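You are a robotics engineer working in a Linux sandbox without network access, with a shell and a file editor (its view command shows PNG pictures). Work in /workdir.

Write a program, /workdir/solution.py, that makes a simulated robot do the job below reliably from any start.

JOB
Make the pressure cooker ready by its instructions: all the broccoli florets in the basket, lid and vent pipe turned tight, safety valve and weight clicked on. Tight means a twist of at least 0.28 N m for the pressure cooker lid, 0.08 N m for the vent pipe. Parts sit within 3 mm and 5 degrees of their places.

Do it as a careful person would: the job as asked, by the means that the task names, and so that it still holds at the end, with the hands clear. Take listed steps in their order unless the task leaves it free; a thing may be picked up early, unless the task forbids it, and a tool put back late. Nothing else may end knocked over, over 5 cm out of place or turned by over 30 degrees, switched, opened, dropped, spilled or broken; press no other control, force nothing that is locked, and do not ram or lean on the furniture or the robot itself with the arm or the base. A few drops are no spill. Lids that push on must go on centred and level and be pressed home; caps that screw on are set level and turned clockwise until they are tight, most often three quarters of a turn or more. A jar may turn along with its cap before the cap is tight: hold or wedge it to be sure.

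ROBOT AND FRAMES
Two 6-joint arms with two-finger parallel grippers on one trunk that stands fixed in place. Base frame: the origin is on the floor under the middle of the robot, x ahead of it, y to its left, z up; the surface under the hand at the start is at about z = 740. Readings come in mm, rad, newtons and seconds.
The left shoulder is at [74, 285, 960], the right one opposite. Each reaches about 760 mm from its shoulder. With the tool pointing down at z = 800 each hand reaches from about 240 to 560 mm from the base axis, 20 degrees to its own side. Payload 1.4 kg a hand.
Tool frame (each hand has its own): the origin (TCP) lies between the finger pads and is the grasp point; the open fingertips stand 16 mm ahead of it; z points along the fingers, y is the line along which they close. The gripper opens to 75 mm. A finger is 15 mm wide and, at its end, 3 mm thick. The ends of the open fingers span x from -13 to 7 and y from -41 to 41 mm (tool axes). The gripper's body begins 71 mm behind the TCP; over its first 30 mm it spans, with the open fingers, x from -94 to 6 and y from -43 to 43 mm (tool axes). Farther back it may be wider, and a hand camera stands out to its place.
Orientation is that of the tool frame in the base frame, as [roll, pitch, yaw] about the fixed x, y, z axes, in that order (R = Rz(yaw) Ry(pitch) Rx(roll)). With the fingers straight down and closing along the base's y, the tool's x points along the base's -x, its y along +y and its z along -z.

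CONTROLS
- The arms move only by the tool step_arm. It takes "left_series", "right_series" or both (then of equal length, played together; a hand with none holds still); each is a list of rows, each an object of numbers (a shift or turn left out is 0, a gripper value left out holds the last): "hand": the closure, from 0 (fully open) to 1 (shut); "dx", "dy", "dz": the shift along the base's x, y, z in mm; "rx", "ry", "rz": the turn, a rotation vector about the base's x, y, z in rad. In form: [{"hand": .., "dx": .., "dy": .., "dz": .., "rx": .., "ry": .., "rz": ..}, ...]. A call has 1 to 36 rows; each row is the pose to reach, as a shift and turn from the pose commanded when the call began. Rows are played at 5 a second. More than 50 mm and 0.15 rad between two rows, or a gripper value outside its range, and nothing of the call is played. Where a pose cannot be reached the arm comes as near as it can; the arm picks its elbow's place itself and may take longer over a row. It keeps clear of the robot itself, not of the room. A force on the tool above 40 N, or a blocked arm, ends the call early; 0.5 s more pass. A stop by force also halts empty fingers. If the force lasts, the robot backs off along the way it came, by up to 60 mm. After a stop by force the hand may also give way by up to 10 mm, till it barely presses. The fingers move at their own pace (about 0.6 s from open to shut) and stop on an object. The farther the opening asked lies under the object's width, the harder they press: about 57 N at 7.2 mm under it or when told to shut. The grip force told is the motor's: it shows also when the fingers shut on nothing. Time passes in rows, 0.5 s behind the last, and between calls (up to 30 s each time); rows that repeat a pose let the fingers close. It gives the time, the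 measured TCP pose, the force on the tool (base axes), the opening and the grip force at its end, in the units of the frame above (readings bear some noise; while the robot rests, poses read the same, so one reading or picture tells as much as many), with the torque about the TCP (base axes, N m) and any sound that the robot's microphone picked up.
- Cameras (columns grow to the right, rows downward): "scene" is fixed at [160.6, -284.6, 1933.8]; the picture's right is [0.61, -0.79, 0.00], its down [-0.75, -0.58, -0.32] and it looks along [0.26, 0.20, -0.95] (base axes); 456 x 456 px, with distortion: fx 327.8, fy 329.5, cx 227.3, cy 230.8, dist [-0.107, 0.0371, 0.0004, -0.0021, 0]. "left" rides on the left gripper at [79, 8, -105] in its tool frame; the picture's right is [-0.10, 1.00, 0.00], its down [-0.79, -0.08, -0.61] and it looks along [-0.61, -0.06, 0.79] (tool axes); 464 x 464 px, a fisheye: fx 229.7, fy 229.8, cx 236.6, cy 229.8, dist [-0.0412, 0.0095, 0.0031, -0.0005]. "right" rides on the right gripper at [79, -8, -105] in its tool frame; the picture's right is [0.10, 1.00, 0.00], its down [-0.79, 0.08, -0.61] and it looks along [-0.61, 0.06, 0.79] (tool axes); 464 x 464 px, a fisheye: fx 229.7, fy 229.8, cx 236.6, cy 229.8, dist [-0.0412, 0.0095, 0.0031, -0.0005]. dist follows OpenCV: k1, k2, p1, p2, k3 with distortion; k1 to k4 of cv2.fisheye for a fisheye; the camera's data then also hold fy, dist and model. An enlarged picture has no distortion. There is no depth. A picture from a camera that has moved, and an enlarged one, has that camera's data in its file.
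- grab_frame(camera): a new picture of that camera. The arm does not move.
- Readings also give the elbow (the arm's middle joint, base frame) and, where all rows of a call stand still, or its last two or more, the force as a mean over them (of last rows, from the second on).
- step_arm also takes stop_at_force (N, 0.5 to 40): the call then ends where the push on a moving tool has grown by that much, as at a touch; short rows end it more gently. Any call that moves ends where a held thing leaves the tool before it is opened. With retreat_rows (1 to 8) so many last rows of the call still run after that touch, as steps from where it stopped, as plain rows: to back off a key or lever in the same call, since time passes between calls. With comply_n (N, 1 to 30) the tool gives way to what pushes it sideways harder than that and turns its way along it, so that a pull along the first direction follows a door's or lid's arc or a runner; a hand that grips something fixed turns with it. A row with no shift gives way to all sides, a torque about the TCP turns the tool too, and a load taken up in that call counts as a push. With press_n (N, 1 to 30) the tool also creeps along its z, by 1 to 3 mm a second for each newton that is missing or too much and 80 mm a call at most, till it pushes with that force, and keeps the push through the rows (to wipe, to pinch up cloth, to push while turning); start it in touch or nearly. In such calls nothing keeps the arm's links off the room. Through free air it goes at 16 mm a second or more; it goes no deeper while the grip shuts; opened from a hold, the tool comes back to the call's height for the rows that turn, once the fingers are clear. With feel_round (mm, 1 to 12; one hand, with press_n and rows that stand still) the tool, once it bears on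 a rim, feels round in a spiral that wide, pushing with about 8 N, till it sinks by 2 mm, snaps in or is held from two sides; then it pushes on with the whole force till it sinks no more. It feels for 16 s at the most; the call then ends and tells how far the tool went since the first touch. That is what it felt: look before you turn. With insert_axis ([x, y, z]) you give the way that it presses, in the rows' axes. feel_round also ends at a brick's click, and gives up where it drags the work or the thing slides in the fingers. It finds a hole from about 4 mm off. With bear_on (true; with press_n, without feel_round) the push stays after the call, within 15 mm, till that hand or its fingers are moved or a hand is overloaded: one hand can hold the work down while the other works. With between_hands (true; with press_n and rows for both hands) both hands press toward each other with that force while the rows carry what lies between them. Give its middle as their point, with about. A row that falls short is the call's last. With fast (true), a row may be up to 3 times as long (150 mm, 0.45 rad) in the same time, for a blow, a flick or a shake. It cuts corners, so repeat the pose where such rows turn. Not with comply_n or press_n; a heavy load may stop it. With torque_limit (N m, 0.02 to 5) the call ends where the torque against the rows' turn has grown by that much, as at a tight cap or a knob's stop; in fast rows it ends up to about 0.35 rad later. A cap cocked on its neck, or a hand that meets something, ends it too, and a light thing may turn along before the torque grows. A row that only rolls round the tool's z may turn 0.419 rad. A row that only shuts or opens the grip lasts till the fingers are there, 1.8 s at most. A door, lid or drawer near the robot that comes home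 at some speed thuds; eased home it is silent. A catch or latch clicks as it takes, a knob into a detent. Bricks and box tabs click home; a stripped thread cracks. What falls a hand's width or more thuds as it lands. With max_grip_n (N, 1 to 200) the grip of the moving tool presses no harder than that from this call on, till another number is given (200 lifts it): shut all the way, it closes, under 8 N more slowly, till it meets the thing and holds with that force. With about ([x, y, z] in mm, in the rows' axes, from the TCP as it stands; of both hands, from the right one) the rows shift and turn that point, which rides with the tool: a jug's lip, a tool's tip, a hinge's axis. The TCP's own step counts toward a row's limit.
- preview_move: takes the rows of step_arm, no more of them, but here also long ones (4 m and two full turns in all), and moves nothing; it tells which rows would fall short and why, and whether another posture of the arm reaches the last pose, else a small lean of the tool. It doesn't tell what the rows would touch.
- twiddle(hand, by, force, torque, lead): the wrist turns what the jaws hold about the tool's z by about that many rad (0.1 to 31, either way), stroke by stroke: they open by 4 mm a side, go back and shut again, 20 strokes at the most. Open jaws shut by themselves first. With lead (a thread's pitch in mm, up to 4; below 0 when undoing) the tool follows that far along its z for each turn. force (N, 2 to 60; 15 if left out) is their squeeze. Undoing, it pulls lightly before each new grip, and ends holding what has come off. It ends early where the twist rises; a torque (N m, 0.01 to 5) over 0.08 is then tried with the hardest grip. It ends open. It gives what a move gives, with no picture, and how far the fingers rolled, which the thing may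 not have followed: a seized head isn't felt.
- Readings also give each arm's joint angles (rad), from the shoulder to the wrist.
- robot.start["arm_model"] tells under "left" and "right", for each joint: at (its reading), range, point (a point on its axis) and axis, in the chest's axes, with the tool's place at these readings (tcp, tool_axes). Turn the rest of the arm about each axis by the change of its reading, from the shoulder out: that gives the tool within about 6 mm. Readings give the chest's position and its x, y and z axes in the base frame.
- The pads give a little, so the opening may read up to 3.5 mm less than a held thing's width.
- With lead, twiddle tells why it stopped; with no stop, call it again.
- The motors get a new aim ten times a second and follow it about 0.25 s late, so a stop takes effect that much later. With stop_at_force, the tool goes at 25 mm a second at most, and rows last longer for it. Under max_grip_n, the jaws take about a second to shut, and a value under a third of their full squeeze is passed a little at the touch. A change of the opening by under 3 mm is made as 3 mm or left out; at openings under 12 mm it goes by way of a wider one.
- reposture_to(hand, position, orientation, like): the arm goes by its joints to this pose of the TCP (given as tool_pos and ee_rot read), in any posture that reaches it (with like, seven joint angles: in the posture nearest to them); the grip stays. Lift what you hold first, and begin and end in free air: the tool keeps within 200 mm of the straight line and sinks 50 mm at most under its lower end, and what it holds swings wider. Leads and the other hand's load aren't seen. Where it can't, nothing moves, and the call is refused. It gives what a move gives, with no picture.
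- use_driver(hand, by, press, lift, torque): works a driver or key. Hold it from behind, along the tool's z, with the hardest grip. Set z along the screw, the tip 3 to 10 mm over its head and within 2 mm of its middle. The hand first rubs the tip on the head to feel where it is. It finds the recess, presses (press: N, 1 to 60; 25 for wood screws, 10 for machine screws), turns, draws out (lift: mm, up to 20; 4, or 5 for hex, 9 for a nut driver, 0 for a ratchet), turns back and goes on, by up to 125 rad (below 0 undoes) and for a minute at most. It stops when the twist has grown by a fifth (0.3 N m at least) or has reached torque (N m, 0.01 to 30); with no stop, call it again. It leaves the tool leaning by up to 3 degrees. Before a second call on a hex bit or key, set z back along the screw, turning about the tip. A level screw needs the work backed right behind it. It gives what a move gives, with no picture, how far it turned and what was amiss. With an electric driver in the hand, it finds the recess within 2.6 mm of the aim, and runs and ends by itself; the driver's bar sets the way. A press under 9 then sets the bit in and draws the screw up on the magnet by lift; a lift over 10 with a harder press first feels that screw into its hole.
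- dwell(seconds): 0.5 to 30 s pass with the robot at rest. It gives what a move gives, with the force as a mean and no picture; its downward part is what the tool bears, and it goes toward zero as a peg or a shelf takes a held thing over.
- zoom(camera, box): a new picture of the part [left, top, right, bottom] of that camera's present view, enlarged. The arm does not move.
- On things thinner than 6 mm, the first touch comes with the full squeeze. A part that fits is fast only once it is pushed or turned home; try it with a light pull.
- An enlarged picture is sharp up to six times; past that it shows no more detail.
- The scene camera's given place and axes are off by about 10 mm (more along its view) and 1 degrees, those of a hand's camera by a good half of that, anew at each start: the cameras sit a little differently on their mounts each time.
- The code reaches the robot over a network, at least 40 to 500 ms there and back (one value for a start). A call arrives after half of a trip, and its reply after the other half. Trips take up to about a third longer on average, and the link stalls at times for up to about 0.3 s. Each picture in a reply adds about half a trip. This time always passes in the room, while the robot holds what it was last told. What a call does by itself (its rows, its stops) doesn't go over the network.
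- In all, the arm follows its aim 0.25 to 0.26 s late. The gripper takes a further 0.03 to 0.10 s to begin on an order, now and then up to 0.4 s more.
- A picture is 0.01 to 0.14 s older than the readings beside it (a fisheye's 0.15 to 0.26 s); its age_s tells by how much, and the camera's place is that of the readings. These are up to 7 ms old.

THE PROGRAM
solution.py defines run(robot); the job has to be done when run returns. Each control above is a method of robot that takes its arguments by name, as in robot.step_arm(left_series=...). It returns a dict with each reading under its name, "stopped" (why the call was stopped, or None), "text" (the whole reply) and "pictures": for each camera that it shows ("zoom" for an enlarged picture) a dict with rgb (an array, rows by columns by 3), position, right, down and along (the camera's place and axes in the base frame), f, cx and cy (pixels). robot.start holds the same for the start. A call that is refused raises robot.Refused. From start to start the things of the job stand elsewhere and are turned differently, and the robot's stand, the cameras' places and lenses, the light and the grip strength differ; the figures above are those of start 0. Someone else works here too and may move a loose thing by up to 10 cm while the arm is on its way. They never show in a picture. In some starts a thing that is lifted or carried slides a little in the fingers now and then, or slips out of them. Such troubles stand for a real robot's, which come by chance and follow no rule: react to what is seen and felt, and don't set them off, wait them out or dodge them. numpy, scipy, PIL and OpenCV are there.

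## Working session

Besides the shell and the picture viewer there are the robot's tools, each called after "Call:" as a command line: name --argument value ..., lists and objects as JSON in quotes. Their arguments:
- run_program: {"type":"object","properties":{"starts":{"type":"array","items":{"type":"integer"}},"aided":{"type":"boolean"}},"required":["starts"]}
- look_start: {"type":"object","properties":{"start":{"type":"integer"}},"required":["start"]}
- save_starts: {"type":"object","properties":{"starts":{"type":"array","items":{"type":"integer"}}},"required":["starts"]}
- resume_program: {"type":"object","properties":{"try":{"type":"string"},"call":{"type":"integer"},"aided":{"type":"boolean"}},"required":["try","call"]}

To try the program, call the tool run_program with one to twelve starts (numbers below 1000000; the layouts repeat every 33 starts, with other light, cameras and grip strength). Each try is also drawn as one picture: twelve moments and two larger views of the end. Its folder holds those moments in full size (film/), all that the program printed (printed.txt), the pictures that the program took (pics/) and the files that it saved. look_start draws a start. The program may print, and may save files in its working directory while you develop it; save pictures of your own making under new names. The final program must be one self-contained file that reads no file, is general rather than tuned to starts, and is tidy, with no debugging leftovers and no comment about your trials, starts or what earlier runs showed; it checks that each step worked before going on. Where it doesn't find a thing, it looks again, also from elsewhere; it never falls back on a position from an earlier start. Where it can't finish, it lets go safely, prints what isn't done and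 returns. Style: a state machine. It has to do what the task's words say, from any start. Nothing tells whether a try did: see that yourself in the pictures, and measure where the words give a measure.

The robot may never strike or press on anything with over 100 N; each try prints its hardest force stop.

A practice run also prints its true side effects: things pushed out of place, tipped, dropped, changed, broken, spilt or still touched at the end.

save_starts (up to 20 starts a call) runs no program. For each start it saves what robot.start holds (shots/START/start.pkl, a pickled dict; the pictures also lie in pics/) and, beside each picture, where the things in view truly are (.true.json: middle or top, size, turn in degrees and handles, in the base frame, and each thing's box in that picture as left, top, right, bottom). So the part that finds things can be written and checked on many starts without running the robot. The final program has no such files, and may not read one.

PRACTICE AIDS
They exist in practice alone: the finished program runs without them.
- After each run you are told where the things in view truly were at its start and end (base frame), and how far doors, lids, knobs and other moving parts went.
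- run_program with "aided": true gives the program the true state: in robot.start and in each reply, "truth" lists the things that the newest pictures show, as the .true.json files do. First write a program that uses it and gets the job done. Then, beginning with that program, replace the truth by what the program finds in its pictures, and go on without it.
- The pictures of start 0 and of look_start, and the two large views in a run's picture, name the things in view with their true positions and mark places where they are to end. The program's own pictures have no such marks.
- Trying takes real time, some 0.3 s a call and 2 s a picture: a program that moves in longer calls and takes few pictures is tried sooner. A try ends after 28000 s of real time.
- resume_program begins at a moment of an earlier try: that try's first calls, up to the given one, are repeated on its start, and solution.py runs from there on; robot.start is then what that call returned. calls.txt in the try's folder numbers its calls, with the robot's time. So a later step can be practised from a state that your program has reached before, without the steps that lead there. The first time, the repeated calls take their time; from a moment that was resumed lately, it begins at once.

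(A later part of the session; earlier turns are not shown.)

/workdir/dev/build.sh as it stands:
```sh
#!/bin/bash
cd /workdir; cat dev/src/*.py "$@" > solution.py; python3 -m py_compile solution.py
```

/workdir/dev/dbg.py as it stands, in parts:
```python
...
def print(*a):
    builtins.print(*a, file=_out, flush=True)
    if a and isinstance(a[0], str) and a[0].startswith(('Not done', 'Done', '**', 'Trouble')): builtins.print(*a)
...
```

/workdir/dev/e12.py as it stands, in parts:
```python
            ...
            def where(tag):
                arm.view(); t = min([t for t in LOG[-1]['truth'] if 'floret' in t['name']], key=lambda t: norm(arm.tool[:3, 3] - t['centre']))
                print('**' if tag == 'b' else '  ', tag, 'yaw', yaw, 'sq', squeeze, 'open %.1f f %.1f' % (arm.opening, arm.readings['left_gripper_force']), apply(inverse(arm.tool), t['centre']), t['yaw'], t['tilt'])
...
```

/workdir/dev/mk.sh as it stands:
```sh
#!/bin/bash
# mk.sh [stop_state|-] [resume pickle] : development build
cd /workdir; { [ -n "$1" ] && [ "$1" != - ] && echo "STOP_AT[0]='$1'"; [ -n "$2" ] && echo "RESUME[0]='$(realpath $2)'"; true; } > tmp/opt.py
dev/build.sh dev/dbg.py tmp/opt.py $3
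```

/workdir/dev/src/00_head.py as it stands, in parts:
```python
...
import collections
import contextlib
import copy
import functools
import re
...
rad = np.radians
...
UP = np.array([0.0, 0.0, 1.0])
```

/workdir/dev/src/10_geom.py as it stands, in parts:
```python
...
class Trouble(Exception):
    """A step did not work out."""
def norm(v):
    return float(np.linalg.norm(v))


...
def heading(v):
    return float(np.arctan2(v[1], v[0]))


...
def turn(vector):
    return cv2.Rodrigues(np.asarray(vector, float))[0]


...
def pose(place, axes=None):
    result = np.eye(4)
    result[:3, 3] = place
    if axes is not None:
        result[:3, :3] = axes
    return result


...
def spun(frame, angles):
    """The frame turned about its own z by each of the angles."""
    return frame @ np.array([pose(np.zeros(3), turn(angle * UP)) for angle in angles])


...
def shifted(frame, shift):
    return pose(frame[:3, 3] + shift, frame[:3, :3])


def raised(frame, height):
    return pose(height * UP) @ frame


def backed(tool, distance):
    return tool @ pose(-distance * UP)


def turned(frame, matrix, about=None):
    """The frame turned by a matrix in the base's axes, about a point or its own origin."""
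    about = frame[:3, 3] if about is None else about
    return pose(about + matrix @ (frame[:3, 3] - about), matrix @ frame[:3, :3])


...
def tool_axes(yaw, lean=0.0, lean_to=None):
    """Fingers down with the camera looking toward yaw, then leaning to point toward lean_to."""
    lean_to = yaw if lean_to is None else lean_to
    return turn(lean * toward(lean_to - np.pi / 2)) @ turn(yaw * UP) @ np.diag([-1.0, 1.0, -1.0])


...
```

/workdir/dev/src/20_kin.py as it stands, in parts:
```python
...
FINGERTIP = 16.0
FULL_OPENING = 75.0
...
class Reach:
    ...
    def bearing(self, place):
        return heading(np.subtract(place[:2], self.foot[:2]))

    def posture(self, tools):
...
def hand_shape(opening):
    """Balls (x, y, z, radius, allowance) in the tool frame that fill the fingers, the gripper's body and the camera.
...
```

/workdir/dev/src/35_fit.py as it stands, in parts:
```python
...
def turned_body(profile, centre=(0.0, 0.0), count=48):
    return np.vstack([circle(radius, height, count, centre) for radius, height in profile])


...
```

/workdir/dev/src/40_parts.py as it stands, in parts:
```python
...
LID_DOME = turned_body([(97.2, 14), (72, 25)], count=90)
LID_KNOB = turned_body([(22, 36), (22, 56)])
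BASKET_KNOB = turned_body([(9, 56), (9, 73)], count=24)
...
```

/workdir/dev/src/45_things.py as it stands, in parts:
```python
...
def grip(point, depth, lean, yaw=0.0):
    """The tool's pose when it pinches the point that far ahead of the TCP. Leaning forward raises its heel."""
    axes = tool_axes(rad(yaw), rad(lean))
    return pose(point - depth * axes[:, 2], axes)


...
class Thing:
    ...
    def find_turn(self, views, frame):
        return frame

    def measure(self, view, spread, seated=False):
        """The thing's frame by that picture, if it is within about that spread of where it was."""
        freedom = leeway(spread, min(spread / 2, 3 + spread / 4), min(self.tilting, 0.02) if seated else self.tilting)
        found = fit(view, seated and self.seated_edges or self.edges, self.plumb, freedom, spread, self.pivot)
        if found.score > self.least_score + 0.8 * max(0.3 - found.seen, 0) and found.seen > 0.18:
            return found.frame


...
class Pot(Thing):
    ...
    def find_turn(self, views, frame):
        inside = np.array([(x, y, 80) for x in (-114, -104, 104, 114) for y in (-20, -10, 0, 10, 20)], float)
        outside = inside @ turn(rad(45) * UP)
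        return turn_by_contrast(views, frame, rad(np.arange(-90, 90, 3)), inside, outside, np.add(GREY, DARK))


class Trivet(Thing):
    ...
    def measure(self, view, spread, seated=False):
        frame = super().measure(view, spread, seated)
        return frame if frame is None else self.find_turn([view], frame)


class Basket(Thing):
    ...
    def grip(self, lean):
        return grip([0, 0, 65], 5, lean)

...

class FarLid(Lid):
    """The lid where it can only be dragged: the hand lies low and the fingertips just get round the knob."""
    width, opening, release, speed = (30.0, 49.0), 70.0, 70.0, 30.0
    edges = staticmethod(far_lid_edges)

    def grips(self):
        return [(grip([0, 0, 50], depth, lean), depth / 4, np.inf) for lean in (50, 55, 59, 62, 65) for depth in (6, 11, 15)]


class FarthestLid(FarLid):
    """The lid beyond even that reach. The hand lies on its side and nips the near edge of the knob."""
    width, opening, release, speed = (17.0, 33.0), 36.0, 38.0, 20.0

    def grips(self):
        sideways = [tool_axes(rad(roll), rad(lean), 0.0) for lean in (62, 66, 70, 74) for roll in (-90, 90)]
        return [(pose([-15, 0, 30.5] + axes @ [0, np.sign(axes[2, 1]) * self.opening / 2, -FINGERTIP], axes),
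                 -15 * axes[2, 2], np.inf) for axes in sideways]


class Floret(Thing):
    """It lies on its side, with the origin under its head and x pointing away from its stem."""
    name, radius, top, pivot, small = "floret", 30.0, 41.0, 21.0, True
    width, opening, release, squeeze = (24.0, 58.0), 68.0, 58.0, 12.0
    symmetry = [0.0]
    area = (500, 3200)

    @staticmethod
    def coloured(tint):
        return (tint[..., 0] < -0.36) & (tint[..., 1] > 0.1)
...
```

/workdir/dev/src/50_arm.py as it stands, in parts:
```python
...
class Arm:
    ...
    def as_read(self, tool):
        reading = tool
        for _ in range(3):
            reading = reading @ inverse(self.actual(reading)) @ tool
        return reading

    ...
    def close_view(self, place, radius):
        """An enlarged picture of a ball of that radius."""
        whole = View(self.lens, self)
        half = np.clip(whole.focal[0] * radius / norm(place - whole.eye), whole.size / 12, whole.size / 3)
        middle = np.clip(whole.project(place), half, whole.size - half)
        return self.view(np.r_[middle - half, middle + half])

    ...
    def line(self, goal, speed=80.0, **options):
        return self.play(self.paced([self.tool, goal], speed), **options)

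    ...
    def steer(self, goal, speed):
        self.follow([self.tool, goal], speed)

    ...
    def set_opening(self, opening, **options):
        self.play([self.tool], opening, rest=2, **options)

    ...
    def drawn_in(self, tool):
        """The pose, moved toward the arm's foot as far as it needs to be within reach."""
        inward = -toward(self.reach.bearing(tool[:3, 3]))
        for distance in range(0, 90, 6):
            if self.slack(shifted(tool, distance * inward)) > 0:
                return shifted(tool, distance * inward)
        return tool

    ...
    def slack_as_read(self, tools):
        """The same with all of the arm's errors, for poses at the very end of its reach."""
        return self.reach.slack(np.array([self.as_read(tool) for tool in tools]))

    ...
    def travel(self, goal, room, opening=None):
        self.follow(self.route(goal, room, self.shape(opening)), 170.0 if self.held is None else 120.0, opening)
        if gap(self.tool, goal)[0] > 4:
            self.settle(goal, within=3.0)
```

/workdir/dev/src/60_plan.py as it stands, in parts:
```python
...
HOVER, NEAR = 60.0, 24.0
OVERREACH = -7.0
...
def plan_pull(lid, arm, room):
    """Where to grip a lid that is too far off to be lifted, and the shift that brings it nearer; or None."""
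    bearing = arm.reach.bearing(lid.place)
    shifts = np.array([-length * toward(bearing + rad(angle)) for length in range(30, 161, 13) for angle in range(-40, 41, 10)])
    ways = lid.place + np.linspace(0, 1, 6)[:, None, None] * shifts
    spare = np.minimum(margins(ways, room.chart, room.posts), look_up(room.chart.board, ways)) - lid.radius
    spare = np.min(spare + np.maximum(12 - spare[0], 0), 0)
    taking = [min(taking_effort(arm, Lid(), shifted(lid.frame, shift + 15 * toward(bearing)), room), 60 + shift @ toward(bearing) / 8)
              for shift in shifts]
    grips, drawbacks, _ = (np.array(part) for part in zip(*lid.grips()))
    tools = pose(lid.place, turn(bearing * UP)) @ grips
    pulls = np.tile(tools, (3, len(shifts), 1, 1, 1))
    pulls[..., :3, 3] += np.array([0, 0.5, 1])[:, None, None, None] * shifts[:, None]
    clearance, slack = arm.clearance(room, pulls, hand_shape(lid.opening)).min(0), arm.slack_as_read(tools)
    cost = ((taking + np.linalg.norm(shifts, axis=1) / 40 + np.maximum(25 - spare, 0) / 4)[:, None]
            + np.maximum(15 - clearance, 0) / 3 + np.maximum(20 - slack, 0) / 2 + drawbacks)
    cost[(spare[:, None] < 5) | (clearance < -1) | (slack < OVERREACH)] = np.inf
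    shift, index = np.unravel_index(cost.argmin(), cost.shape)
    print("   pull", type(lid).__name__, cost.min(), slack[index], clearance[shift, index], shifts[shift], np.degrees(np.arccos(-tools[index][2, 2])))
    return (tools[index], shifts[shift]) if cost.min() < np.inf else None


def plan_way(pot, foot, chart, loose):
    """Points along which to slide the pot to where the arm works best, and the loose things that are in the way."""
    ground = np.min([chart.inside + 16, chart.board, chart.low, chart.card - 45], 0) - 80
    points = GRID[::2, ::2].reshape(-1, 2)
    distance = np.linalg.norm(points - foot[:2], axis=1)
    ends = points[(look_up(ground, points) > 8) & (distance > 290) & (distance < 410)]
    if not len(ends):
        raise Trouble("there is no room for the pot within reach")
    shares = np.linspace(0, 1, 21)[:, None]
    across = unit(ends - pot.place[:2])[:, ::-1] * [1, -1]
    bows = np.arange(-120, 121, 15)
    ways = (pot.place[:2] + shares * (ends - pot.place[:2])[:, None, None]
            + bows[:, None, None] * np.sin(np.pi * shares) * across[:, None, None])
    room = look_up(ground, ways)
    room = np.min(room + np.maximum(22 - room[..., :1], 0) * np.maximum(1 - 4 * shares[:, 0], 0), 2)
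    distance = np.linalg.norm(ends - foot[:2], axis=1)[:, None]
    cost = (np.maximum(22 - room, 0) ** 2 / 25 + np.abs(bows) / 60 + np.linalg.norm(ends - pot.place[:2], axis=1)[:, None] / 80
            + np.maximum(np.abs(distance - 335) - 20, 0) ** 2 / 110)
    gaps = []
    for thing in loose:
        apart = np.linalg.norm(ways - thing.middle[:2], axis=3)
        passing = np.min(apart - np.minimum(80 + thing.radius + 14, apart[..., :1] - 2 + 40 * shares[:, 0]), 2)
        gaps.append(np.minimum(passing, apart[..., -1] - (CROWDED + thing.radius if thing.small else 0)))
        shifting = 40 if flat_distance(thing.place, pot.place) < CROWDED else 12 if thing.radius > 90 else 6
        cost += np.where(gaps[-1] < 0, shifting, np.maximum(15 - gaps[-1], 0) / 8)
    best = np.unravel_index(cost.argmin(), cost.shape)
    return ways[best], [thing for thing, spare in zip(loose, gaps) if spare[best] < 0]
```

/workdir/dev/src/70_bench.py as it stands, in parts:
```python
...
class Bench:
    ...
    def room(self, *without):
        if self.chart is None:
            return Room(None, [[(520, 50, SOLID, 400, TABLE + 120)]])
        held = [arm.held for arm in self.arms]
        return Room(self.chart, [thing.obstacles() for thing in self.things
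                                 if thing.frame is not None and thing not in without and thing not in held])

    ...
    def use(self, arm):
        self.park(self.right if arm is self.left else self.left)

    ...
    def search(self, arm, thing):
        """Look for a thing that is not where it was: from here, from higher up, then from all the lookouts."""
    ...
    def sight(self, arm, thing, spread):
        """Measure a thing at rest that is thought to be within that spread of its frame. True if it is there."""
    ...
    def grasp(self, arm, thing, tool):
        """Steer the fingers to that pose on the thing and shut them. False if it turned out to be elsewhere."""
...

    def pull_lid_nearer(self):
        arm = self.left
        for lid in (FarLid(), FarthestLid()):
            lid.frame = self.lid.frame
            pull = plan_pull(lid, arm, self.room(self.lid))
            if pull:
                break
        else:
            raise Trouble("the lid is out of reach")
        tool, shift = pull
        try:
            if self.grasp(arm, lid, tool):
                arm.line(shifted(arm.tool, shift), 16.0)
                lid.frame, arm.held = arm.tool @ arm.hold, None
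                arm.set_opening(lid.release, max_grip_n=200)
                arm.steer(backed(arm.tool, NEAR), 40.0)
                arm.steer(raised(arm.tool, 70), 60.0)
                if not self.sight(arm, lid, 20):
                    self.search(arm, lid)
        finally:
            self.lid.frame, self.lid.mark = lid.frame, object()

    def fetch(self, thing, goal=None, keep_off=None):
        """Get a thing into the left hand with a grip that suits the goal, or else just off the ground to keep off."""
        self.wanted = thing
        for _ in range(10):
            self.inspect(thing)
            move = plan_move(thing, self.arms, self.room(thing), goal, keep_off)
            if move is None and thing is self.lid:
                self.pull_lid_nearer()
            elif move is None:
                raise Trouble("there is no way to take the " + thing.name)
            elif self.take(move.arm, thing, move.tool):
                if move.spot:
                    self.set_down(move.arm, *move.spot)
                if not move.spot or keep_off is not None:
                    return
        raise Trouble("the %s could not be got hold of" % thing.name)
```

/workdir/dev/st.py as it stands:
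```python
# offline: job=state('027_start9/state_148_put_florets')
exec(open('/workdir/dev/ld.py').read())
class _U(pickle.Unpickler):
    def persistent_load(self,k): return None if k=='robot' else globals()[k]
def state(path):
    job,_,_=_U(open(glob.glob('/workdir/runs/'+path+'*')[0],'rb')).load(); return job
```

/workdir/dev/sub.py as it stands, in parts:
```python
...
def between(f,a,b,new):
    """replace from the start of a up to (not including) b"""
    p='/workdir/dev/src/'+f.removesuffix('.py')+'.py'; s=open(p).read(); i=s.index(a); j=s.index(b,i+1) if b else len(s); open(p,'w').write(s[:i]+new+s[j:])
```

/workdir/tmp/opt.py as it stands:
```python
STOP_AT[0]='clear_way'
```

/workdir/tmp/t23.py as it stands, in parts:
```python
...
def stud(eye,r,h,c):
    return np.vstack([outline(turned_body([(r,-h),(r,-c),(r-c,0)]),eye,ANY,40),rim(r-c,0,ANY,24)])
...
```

```bash
cd /workdir && cat > tmp/ed.py <<'E'
import sys
sys.path.insert(0,'/workdir/dev'); from sub import *
sub('40_parts','LID_KNOB = turned_body([(22, 36), (22, 56)])','LID_KNOB = turned_body([(22, 37.5), (22, 56), (20.5, 57.5)])')
between('45_things','class FarLid(Lid):','class Floret(Thing):','''class FarLid(Lid):
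    """The lid where it can only be dragged: the hand lies low and the fingertips just get round knob, socket or stud."""
    width, opening, release, speed = (4.0, 49.0), 70.0, 70.0, 30.0
    symmetry = [0.0]
    edges = staticmethod(far_lid_edges)

    def grips(self):
        return ([(grip([0, 0, 50], depth, lean, yaw), depth / 4, np.inf)
                 for lean in (50, 55, 59, 62, 65) for depth in (6, 11, 15) for yaw in range(0, 360, 10)]
                + [(grip([boss[0], 0, 33], 14, lean, facing + yaw), 8 + abs(yaw) / 10, np.inf)
                   for boss, facing in ((SOCKET, 0), (STUD, 180)) for lean in (50, 54, 57) for yaw in range(-40, 41, 10)])


class FarthestLid(FarLid):
    """The lid beyond even that reach. The hand lies on its side and nips the knob, clear of socket and stud."""
    width, opening, release, speed = (16.0, 33.0), 36.0, 38.0, 20.0

    def grips(self):
        grips = []
        for lean, side, yaw, half in itertools.product((70, 75), (-1, 1), range(30, 126, 5), (0, 180)):
            axes = tool_axes(rad(90 * side), rad(lean), 0.0)
            tool = pose([-13.5, 0, 30.5] + axes @ [0, np.sign(axes[2, 1]) * self.opening / 2, -FINGERTIP], axes)
            drawback = (75 - lean) / 2 + max(abs(yaw - 78) - 35, 0) / 4
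            grips.append((spun(np.eye(4), [rad(half - side * yaw)])[0] @ tool, drawback, np.inf))
        return grips


''')
between('60_plan','''    grips, drawbacks, _ = (np.array(part) for part in zip(*lid.grips()))
    tools = pose(lid.place, turn(bearing * UP)) @ grips''','''def plan_way(''','''    grips, drawbacks, _ = (np.array(part) for part in zip(*lid.grips()))
    tools, balls = lid.plumb @ grips, hand_shape(lid.opening)
    slack = arm.slack(tools)
    slack[slack > -40] = arm.slack_as_read(tools[slack > -40])
    drawbacks += np.where(slack < OVERREACH, np.inf, np.maximum(20 - slack, 0) / 2 + 6 * np.abs(arm.reach.posture(tools)[4]))
    chosen = np.argsort(drawbacks + np.maximum(15 - arm.clearance(room, tools, balls), 0) / 3)[:30]
    pulls = np.tile(tools[chosen], (3, len(shifts), 1, 1, 1))
    pulls[..., :3, 3] += np.array([0, 0.5, 1])[:, None, None, None] * shifts[:, None]
    clearance = arm.clearance(room, pulls, balls).min(0)
    cost = ((taking + np.linalg.norm(shifts, axis=1) / 40 + np.maximum(25 - spare, 0) / 4)[:, None]
            + np.maximum(15 - clearance, 0) / 3 + drawbacks[chosen])
    cost[(spare[:, None] < 5) | (clearance < -1)] = np.inf
    shift, index = np.unravel_index(cost.argmin(), cost.shape)
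    print("   pull", type(lid).__name__, cost.min(), slack[chosen][index], clearance[shift, index], shifts[shift], np.degrees(arm.reach.posture(tools[chosen[index]])[3:]), grips[chosen[index]][:3, 3])
    return (tools[chosen[index]], shifts[shift]) if cost.min() < np.inf else None


''')
sub('50_arm','''        return self.reach.slack(np.array([self.as_read(tool) for tool in tools]))''','''        return np.array([self.reach.slack(self.as_read(tool)) for tool in tools])''')
between('70_bench','    def pull_lid_nearer(self):','    def fetch(','''    def look_at_far_lid(self):
        """See from nearer by where the lid lies and how it is turned."""
        arm, lid = self.left, self.lid
        self.use(arm)
        for _ in range(3):
            arm.travel(arm.reach.tool([arm.reach.bearing(lid.place), 440, 200, rad(12), 0, 0]), self.room(), FULL_OPENING)
            view = arm.close_view(lid.middle, 135)
            frame = lid.measure(view, 20)
            if frame is not None:
                lid.frame = lid.find_turn([view], frame)
                print("   far lid", lid.place, np.degrees(heading(lid.frame[:, 0])))
                return
            self.search(arm, lid)
        raise Trouble("the lid cannot be made out")

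    def pull_lid_nearer(self):
        arm = self.left
        self.look_at_far_lid()
        for lid in (FarLid(), FarthestLid()):
            lid.frame = self.lid.frame
            pull = plan_pull(lid, arm, self.room(self.lid))
            if pull:
                break
        else:
            raise Trouble("the lid is out of reach")
        tool, shift = pull
        try:
            if self.grasp(arm, lid, tool):
                arm.line(shifted(arm.tool, shift), 16.0)
                lid.frame, arm.held = arm.tool @ arm.hold, None
                arm.set_opening(lid.release, max_grip_n=200)
                arm.steer(backed(arm.tool, NEAR), 40.0)
                arm.steer(arm.drawn_in(raised(arm.tool, 70)), 60.0)
                if not self.sight(arm, lid, 20):
                    self.search(arm, lid)
        finally:
            self.lid.frame, self.lid.mark = lid.frame, object()

''')
sub('00_head','import contextlib\n','import contextlib\nimport itertools\n')
E
python3 tmp/ed.py && dev/mk.sh clear_way && cat > tmp/k5.py <<'E'
exec(open('dev/st.py').read())
import time
job=state('031_start11/state_032')
for d in (0,15):
  for yaw in (52,15,30,0,100):
      for c in (FarLid,FarthestLid):
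        t=time.time(); lid=c(); lid.frame=pose(job.lid.place+[d,0,0],turn(rad(yaw)*UP)); print(d,yaw,end=''); r=plan_pull(lid,job.left,job.room(job.lid))
        if r: break
print(time.time()-t)
E
python3 tmp/k5.py | cut -c1-200
```

```text
0 52   pull FarLid 30.95816327383091 2.5089133912348416 4.000064572756173 [-105.36  -23.74   -0.  ] [56.98  2.01  1.3 ] [-61.39   7.55  40.62]
0 15   pull FarLid 20.65609146183349 15.27216062386725 4.000064572756173 [-99.63 -41.68  -0.  ] [56.96  2.53  1.65] [-64.14  -0.    40.62]
0 30   pull FarLid 23.743577312839328 12.829463795987806 4.000064572756173 [-99.63 -41.68  -0.  ] [56.99 -1.46 -0.95] [-63.43   4.02  40.62]
0 0   pull FarLid 24.211218414818315 12.949244362348338 4.000064572756173 [-99.63 -41.68  -0.  ] [56.76  6.5   4.24] [-63.43  -4.02  40.62]
0 100   pull FarLid inf -235.03690212680806 35.008177387287674 [-26.66  13.76  -0.  ] [-6.1  49.73 97.97] [-4.6  -0.   53.86]
0 100   pull FarthestLid 6.45962171390352 20.259652895604404 16.988027596853954 [-107.12   13.72   -0.  ] [ 75.     0.93 -89.75] [ 0.   24.3  52.03]
15 52   pull FarLid inf -114.8032694417717 35.008177387287674 [-26.6   13.87  -0.  ] [40.12 32.8  32.73] [-4.6  -0.   53.86]
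15 52   pull FarthestLid 15.378200619633692 6.877259578137341 16.988027596853954 [-118.15  -26.09   -0.  ] [74.99  1.51 90.4 ] [-19.9   13.94  52.03]
15 15   pull FarLid 28.550397393428625 0.193489374904118 4.000064572756173 [-111.83  -46.21   -0.  ] [56.96  2.79  1.81] [-64.14  -0.    40.62]
15 30   pull FarLid 31.606576235423013 -2.305254618899312 4.000064572756173 [-111.83  -46.21   -0.  ] [56.99 -1.21 -0.79] [-63.43   4.02  40.62]
15 0   pull FarLid 30.634235434288396 -1.3301784502948522 4.000064572756173 [-102.1   -64.93   -0.  ] [56.93 -3.42 -2.22] [-63.96  -2.04  40.62]
15 100   pull FarLid inf -250.09352229366323 35.008177387287674 [-26.6   13.87  -0.  ] [-6.21 49.72 98.12] [-4.6  -0.   53.86]
15 100   pull FarthestLid 12.845735030106837 10.090852925148454 16.988027596853954 [-111.83  -46.21   -0.  ] [74.67 11.75 93.2 ] [-6.29 23.47 52.03]
0.5118563175201416
```

```bash
cd /workdir && wc -l dev/src/*.py && cat dev/mk.sh dev/build.sh && ls
```

```text
    21 dev/src/00_head.py
   115 dev/src/10_geom.py
   118 dev/src/20_kin.py
    94 dev/src/30_view.py
   195 dev/src/35_fit.py
   104 dev/src/40_parts.py
   378 dev/src/45_things.py
   244 dev/src/50_arm.py
    54 dev/src/55_calib.py
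   206 dev/src/57_search.py
   155 dev/src/60_plan.py
   313 dev/src/70_bench.py
   520 dev/src/80_job.py
  2517 total
#!/bin/bash
# mk.sh [stop_state|-] [resume pickle] : development build
cd /workdir; { [ -n "$1" ] && [ "$1" != - ] && echo "STOP_AT[0]='$1'"; [ -n "$2" ] && echo "RESUME[0]='$(realpath $2)'"; true; } > tmp/opt.py
dev/build.sh dev/dbg.py tmp/opt.py $3
#!/bin/bash
cd /workdir; cat dev/src/*.py "$@" > solution.py; python3 -m py_compile solution.py
__pycache__
dev
pics
runs
shots
solution.py
start0
tmp
```

```bash
cd /workdir && wc -c dev/src/*.py && cat dev/src/00_head.py dev/src/10_geom.py dev/src/20_kin.py dev/src/30_view.py
```

```text
   601 dev/src/00_head.py
  3002 dev/src/10_geom.py
  6393 dev/src/20_kin.py
  4320 dev/src/30_view.py
  9800 dev/src/35_fit.py
  4221 dev/src/40_parts.py
 16650 dev/src/45_things.py
 12248 dev/src/50_arm.py
  3054 dev/src/55_calib.py
 10709 dev/src/57_search.py
  9351 dev/src/60_plan.py
 16191 dev/src/70_bench.py
 27109 dev/src/80_job.py
123649 total
"""Assemble the pressure cooker by its instruction card, as a state machine.

The arms' readings are some degrees off, so every fine move is steered by the hand camera:
models of the parts are fitted to its pictures and the hand moves relative to what it sees.
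Lengths are in mm, angles in rad, poses are 4 x 4 matrices in the base frame.
"""
import collections
import contextlib
import itertools
import copy
import functools
import re

import cv2
import numpy as np
from scipy import ndimage
from scipy.spatial.transform import Rotation

rad = np.radians
TABLE = 740.0
UP = np.array([0.0, 0.0, 1.0])


# ---------------------------------------------------------------- geometry

class Trouble(Exception):
    """A step did not work out."""


def norm(v):
    return float(np.linalg.norm(v))


def unit(v):
    v = np.asarray(v, float)
    return v / (np.linalg.norm(v, axis=-1, keepdims=True) + 1e-12)


def wrap(angle):
    return (angle + np.pi) % (2 * np.pi) - np.pi


def heading(v):
    return float(np.arctan2(v[1], v[0]))


def toward(angle):
    return np.array([np.cos(angle), np.sin(angle), 0.0])


def turn(vector):
    return cv2.Rodrigues(np.asarray(vector, float))[0]


def turn_vector(matrix):
    return Rotation.from_matrix(matrix).as_rotvec()


def turn_onto(a, b):
    """The shortest turn that takes direction a to direction b."""
    axis = np.cross(a, b)
    return turn(unit(axis) * np.arctan2(norm(axis), np.dot(a, b)))


def pose(place, axes=None):
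    result = np.eye(4)
    result[:3, 3] = place
    if axes is not None:
        result[:3, :3] = axes
    return result


def inverse(frame):
    return pose(-frame[:3, :3].T @ frame[:3, 3], frame[:3, :3].T)


def spun(frame, angles):
    """The frame turned about its own z by each of the angles."""
    return frame @ np.array([pose(np.zeros(3), turn(angle * UP)) for angle in angles])


def apply(frame, points):
    return np.asarray(points, float) @ frame[:3, :3].T + frame[:3, 3]


def shifted(frame, shift):
    return pose(frame[:3, 3] + shift, frame[:3, :3])


def raised(frame, height):
    return pose(height * UP) @ frame


def backed(tool, distance):
    return tool @ pose(-distance * UP)


def turned(frame, matrix, about=None):
    """The frame turned by a matrix in the base's axes, about a point or its own origin."""
    about = frame[:3, 3] if about is None else about
    return pose(about + matrix @ (frame[:3, 3] - about), matrix @ frame[:3, :3])


def blend(a, b, share):
    matrix = turn(share * turn_vector(b[:3, :3] @ a[:3, :3].T))
    return pose(a[:3, 3] + share * (b[:3, 3] - a[:3, 3]), matrix @ a[:3, :3])


def gap(a, b):
    """Distance and angle between two poses."""
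    return norm(a[:3, 3] - b[:3, 3]), norm(turn_vector(a[:3, :3] @ b[:3, :3].T))


def levelled(frame, axis=UP):
    """The frame with its z turned onto the axis."""
    return turned(frame, turn_onto(frame[:3, 2], axis))


def tilt_of(frame):
    return float(np.arccos(np.clip(frame[2, 2], -1, 1)))


def flat_distance(a, b):
    return norm(np.subtract(a[:2], b[:2]))


def tool_axes(yaw, lean=0.0, lean_to=None):
    """Fingers down with the camera looking toward yaw, then leaning to point toward lean_to."""
    lean_to = yaw if lean_to is None else lean_to
    return turn(lean * toward(lean_to - np.pi / 2)) @ turn(yaw * UP) @ np.diag([-1.0, 1.0, -1.0])


def circle(radius, height=0.0, count=24, centre=(0.0, 0.0)):
    angle = np.arange(count) * 2 * np.pi / count
    return np.stack([centre[0] + radius * np.cos(angle), centre[1] + radius * np.sin(angle),
                     np.full(count, float(height))], 1)


# ---------------------------------------------------------------- the arm's reach and the hand's shape

UPPER_ARM, FOREARM, FOREARM_BEND, SHOULDER_OUT = 264.0, 252.2, 0.240, 20.0
WRIST_DROP, HAND_LENGTH, HAND_CRANK = 73.9, 166.4, 45.0
FINGERTIP = 16.0
FULL_OPENING = 75.0
FOREARM_BALLS = np.tile([52.0, 0.0], (6, 1))


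class Reach:
    """Where one arm can put its tool. A posture is azimuth, radius, height, pitch, side lean and roll."""

    def __init__(self, foot):
        self.foot = np.array(foot, float)

    def distance(self, place):
        return flat_distance(place, self.foot)

    def bearing(self, place):
        return heading(np.subtract(place[:2], self.foot[:2]))

    def posture(self, tools):
        cross = tools[..., :3, :] @ [-HAND_CRANK, 0, -HAND_LENGTH, 1] - self.foot
        azimuth = np.arctan2(cross[..., 1], cross[..., 0])
        cos, sin = np.cos(azimuth), np.sin(azimuth)
        x, z = [(cos * tools[..., 0, k] + sin * tools[..., 1, k], cos * tools[..., 1, k] - sin * tools[..., 0, k],
                 tools[..., 2, k]) for k in (0, 2)]
        pitch, side = np.arctan2(z[0], -z[2]), np.arcsin(np.clip(z[1], -1, 1))
        ahead, over = np.cos(pitch) * x[0] + np.sin(pitch) * x[2], np.cos(pitch) * x[2] - np.sin(pitch) * x[0]
        roll = np.arctan2(-np.cos(side) * x[1] - np.sin(side) * over, -ahead)
        return np.array([azimuth, np.hypot(cross[..., 0], cross[..., 1]), cross[..., 2], pitch, side, roll])

    def tool(self, posture):
        azimuth, radius, height, pitch, side, roll = posture
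        axes = turn(azimuth * UP) @ turn([0, -pitch, 0]) @ turn([side, 0, 0]) @ tool_axes(roll)
        cross = self.foot + radius * toward(azimuth) + height * UP
        return pose(cross + axes @ [HAND_CRANK, 0, HAND_LENGTH], axes)

    @staticmethod
    def fold(radius, height, pitch):
        """The wrist's place out from and over the shoulder, the upper arm's angle and the elbow's bend."""
        out = radius - WRIST_DROP * np.sin(pitch) - SHOULDER_OUT
        up = height + WRIST_DROP * np.cos(pitch)
        cosine = (out ** 2 + up ** 2 - UPPER_ARM ** 2 - FOREARM ** 2) / (2 * UPPER_ARM * FOREARM)
        bend = np.arccos(np.clip(cosine, -1, 1))
        shoulder = np.arctan2(out, up) - np.arctan2(FOREARM * np.sin(bend), UPPER_ARM + FOREARM * np.cos(bend))
        return out, up, shoulder, bend

    def joints(self, tool):
        """A point on each joint's axis, and the axis."""
        azimuth, radius, height, pitch, _, _ = self.posture(tool)
        out, up, shoulder, _ = self.fold(radius, height, pitch)
        ahead, across = toward(azimuth), toward(azimuth + np.pi / 2)
        root = self.foot + SHOULDER_OUT * ahead
        cross = self.foot + radius * ahead + height * UP
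        return [(self.foot, UP), (root, across),
                (root + UPPER_ARM * (np.sin(shoulder) * ahead + np.cos(shoulder) * UP), across),
                (root + out * ahead + up * UP, across),
                (cross, np.cos(pitch) * ahead + np.sin(pitch) * UP), (cross, tool[:3, 2])]

    def forearm(self, tools):
        """The middles of the balls that fill the forearm, from the wrist to the elbow."""
        azimuth, radius, height, pitch, _, _ = self.posture(tools)[..., None]
        out, up, shoulder, _ = self.fold(radius, height, pitch)
        shares = np.linspace(0, 1, len(FOREARM_BALLS))
        out = SHOULDER_OUT + out + shares * (UPPER_ARM * np.sin(shoulder) - out)
        up = up + shares * (UPPER_ARM * np.cos(shoulder) - up)
        return self.foot + np.stack([out * np.cos(azimuth), out * np.sin(azimuth), up], -1)

    def slack(self, tools):
        """How far the poses are inside the arm's limits, in mm (a hundredth of a rad counts as one)."""
        _, radius, height, pitch, side, roll = self.posture(tools)
        out, up, shoulder, bend = self.fold(radius, height, pitch)
        elbow = bend + FOREARM_BEND
        wrist = np.pi - pitch - shoulder - elbow
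        joints = np.min([2.95 - elbow, shoulder + 0.6, 1.51 - abs(wrist), 1.35 - abs(side), 1.96 - abs(roll)], 0)
        return np.min([UPPER_ARM + FOREARM - 7 - np.hypot(out, up), out - 110, 100 * joints], 0)


def hand_shape(opening):
    """Balls (x, y, z, radius, allowance) in the tool frame that fill the fingers, the gripper's body and the camera.

    The allowance counts as clearance: the fingertips are placed better than the rest and have to come close.
    """
    balls = []
    for side in (-1, 1):
        for x, z, thick, radius in ((-2, 13, 3, 3), (2, 2, 5, 4), (-9, 2, 5, 4), (0, -16, 12, 6), (-17, -16, 10, 6),
                                    (-2, -38, 22, 9), (-38, -38, 16, 8), (-8, -60, 34, 10), (-45, -60, 30, 10),
                                    (-66, -56, 16, 8), (-86, -70, 20, 9)):
            balls.append((x, side * (opening / 2 + max(thick - radius, radius / 2)), z, radius))
        balls += [(x, side * 32, -88, 13) for x in (-6, -44, -82)]
    balls += [(-44, 0, -120, 32), (-44, 0, -166, 34), (-90, 0, -180, 40), (-44, 0, -230, 45)]
    balls += [(x, 0, -135 + 0.16 * (x + 16), 8) for x in (0, 20, 40, 60)] + [(88, 0, -116, 26)]
    balls = np.array(balls, float)
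    return np.column_stack([balls, np.clip(0.15 * (balls[:, 2] + 30), 0, 6)])


def carried(tools, balls):
    """For each pose of the tool, the middles of the balls that ride with it."""
    return np.einsum("...ij,nj->...ni", tools[..., :3, :3], balls[:, :3]) + tools[..., None, :3, 3]


def fingertips(opening):
    """The foremost corners of the fingers in the tool frame."""
    return np.array([(x, side * (opening / 2 + 1), z) for x, z in ((6.8, 16.8), (-4.6, 16.7), (-19, 0)) for side in (-1, 1)])


def hand_blocks(opening):
    """Convex blocks in the tool frame that cover what the hand camera sees of its own hand."""
    tip = [(7, 0, 17), (8, 2, 15), (8.5, 6.5, -13.5), (8.5, 0, -13.5), (-5, 0, 17), (-19, 0, 0), (-31, 0, -13.5)]
    root = [(8.5, 6.5, -13.5), (8.5, 0, -13.5), (-31, 0, -13.5), (9.5, 22.5, -52), (10, 26, -68), (10, 0, -68),
            (-44, 0, -29.5), (-90, 0, -68), (-90, 20, -68)]
    blocks = [(np.array(block) + [0, opening / 2, 0]) * [1, side, 1] for block in (tip, root) for side in (-1, 1)]
    for xs, ys, zs in (((-94, 10), (-50, 50), (-105, -60)), ((-76, -10), (-34, 34), (-190, -100))):
        blocks.append(np.array([(x, y, z) for x in xs for y in ys for z in zs], float))
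    return blocks


# ---------------------------------------------------------------- pictures

class View:
    """One picture of a hand camera, with the camera's and the tool's pose at that moment."""

    def __init__(self, picture, arm):
        self.rgb = np.asarray(picture["rgb"])
        self.size = self.rgb.shape[0]
        self.focal = np.array([picture["f"], picture.get("fy", picture["f"])], float)
        self.centre = np.array([picture["cx"], picture["cy"]], float)
        self.fisheye = np.array(picture["dist"], float) if picture.get("model") == "fisheye" else None
        self.arm, self.reading, self.opening = arm, arm.reading, arm.opening
        self.aim()

    def aim(self):
        """Take the poses from the arm's present calibration."""
        self.tool = self.arm.actual(self.reading)
        self.camera = self.arm.camera(self.tool)
        self.eye = self.camera[:3, 3]

    def spread(self, angle):
        square = angle * angle
        k = self.fisheye
        return 1 + square * (k[0] + square * (k[1] + square * (k[2] + square * k[3])))

    def project(self, points):
        local = (np.asarray(points, float) - self.eye) @ self.camera[:3, :3]
        if self.fisheye is None:
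            flat = local[..., :2] / np.maximum(local[..., 2:], 1.0)
        else:
            off = np.linalg.norm(local[..., :2], axis=-1, keepdims=True) + 1e-9
            angle = np.arctan2(off, local[..., 2:])
            flat = local[..., :2] / off * angle * self.spread(angle)
        return flat * self.focal + self.centre

    def rays(self, pixels):
        flat = (np.asarray(pixels, float) - self.centre) / self.focal
        if self.fisheye is None:
            local = np.concatenate([flat, np.ones_like(flat[..., :1])], -1)
        else:
            off = np.linalg.norm(flat, axis=-1, keepdims=True) + 1e-9
            angle = off
            for _ in range(6):
                angle = off / self.spread(angle)
            local = np.concatenate([flat / off * np.sin(angle), np.cos(angle)], -1)
        return unit(local) @ self.camera[:3, :3].T

    def on_level(self, pixels, height):
        rays = self.rays(pixels)
        return self.eye + rays * (height - self.eye[2]) / np.minimum(rays[..., 2:], -1e-3)

    def sample(self, image, pixels):
        pixels = np.asarray(pixels, np.float32)
        flat = pixels.reshape(-1, pixels.shape[-2], 2)
        values = cv2.remap(image, flat[..., 0], flat[..., 1], cv2.INTER_LINEAR, borderMode=cv2.BORDER_REPLICATE)
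        return values.reshape(pixels.shape[:-1] + image.shape[2:])

    def logs(self, blur):
        return np.log(cv2.GaussianBlur(self.rgb.astype(np.float32), (0, 0), blur) + 8)

    def covered(self, bodies):
        """The pixels that convex bodies, given by their corners, take up."""
        mask = np.zeros((self.size, self.size), np.uint8)
        for corners in bodies:
            pixels = np.clip(self.project(corners), -20000, 20000)
            cv2.fillConvexPoly(mask, cv2.convexHull(np.round(pixels).astype(np.int32)), 1)
        return mask > 0

    def past(self, *things):
        """The same picture without the parts that those things hide."""
        view = copy.copy(self)
        view.clear = self.clear * ~self.covered([body for thing in things for body in thing.solids()])
        return view

    def clear(self):
        """1 where the picture shows the room, 0 on the hand itself and outside the lens's circle."""
        shares = np.linspace(0, 1, 5)[:, None, None, None]
        blocks = [(block[:, None] + shares * (block - block[:, None])).reshape(-1, 3) for block in hand_blocks(self.opening)]
        mask = (~self.covered([apply(self.tool, block) for block in blocks])).astype(np.uint8)
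        if self.fisheye is not None:
            rows, columns = np.indices(mask.shape)
            mask[np.hypot(columns - self.centre[0], rows - self.centre[1]) > 1.03 * self.focal[0]] = 0
        return cv2.erode(mask, np.ones((5, 5), np.uint8), borderType=cv2.BORDER_CONSTANT, borderValue=0)

    def shows(self, pixels):
        columns, rows = np.moveaxis(np.clip(np.round(pixels), 0, self.size - 1).astype(int), -1, 0)
        return self.clear[rows, columns] > 0

    def sharp(self):
        return self.logs(0.7 if self.focal[0] < 500 else 1.1)
```

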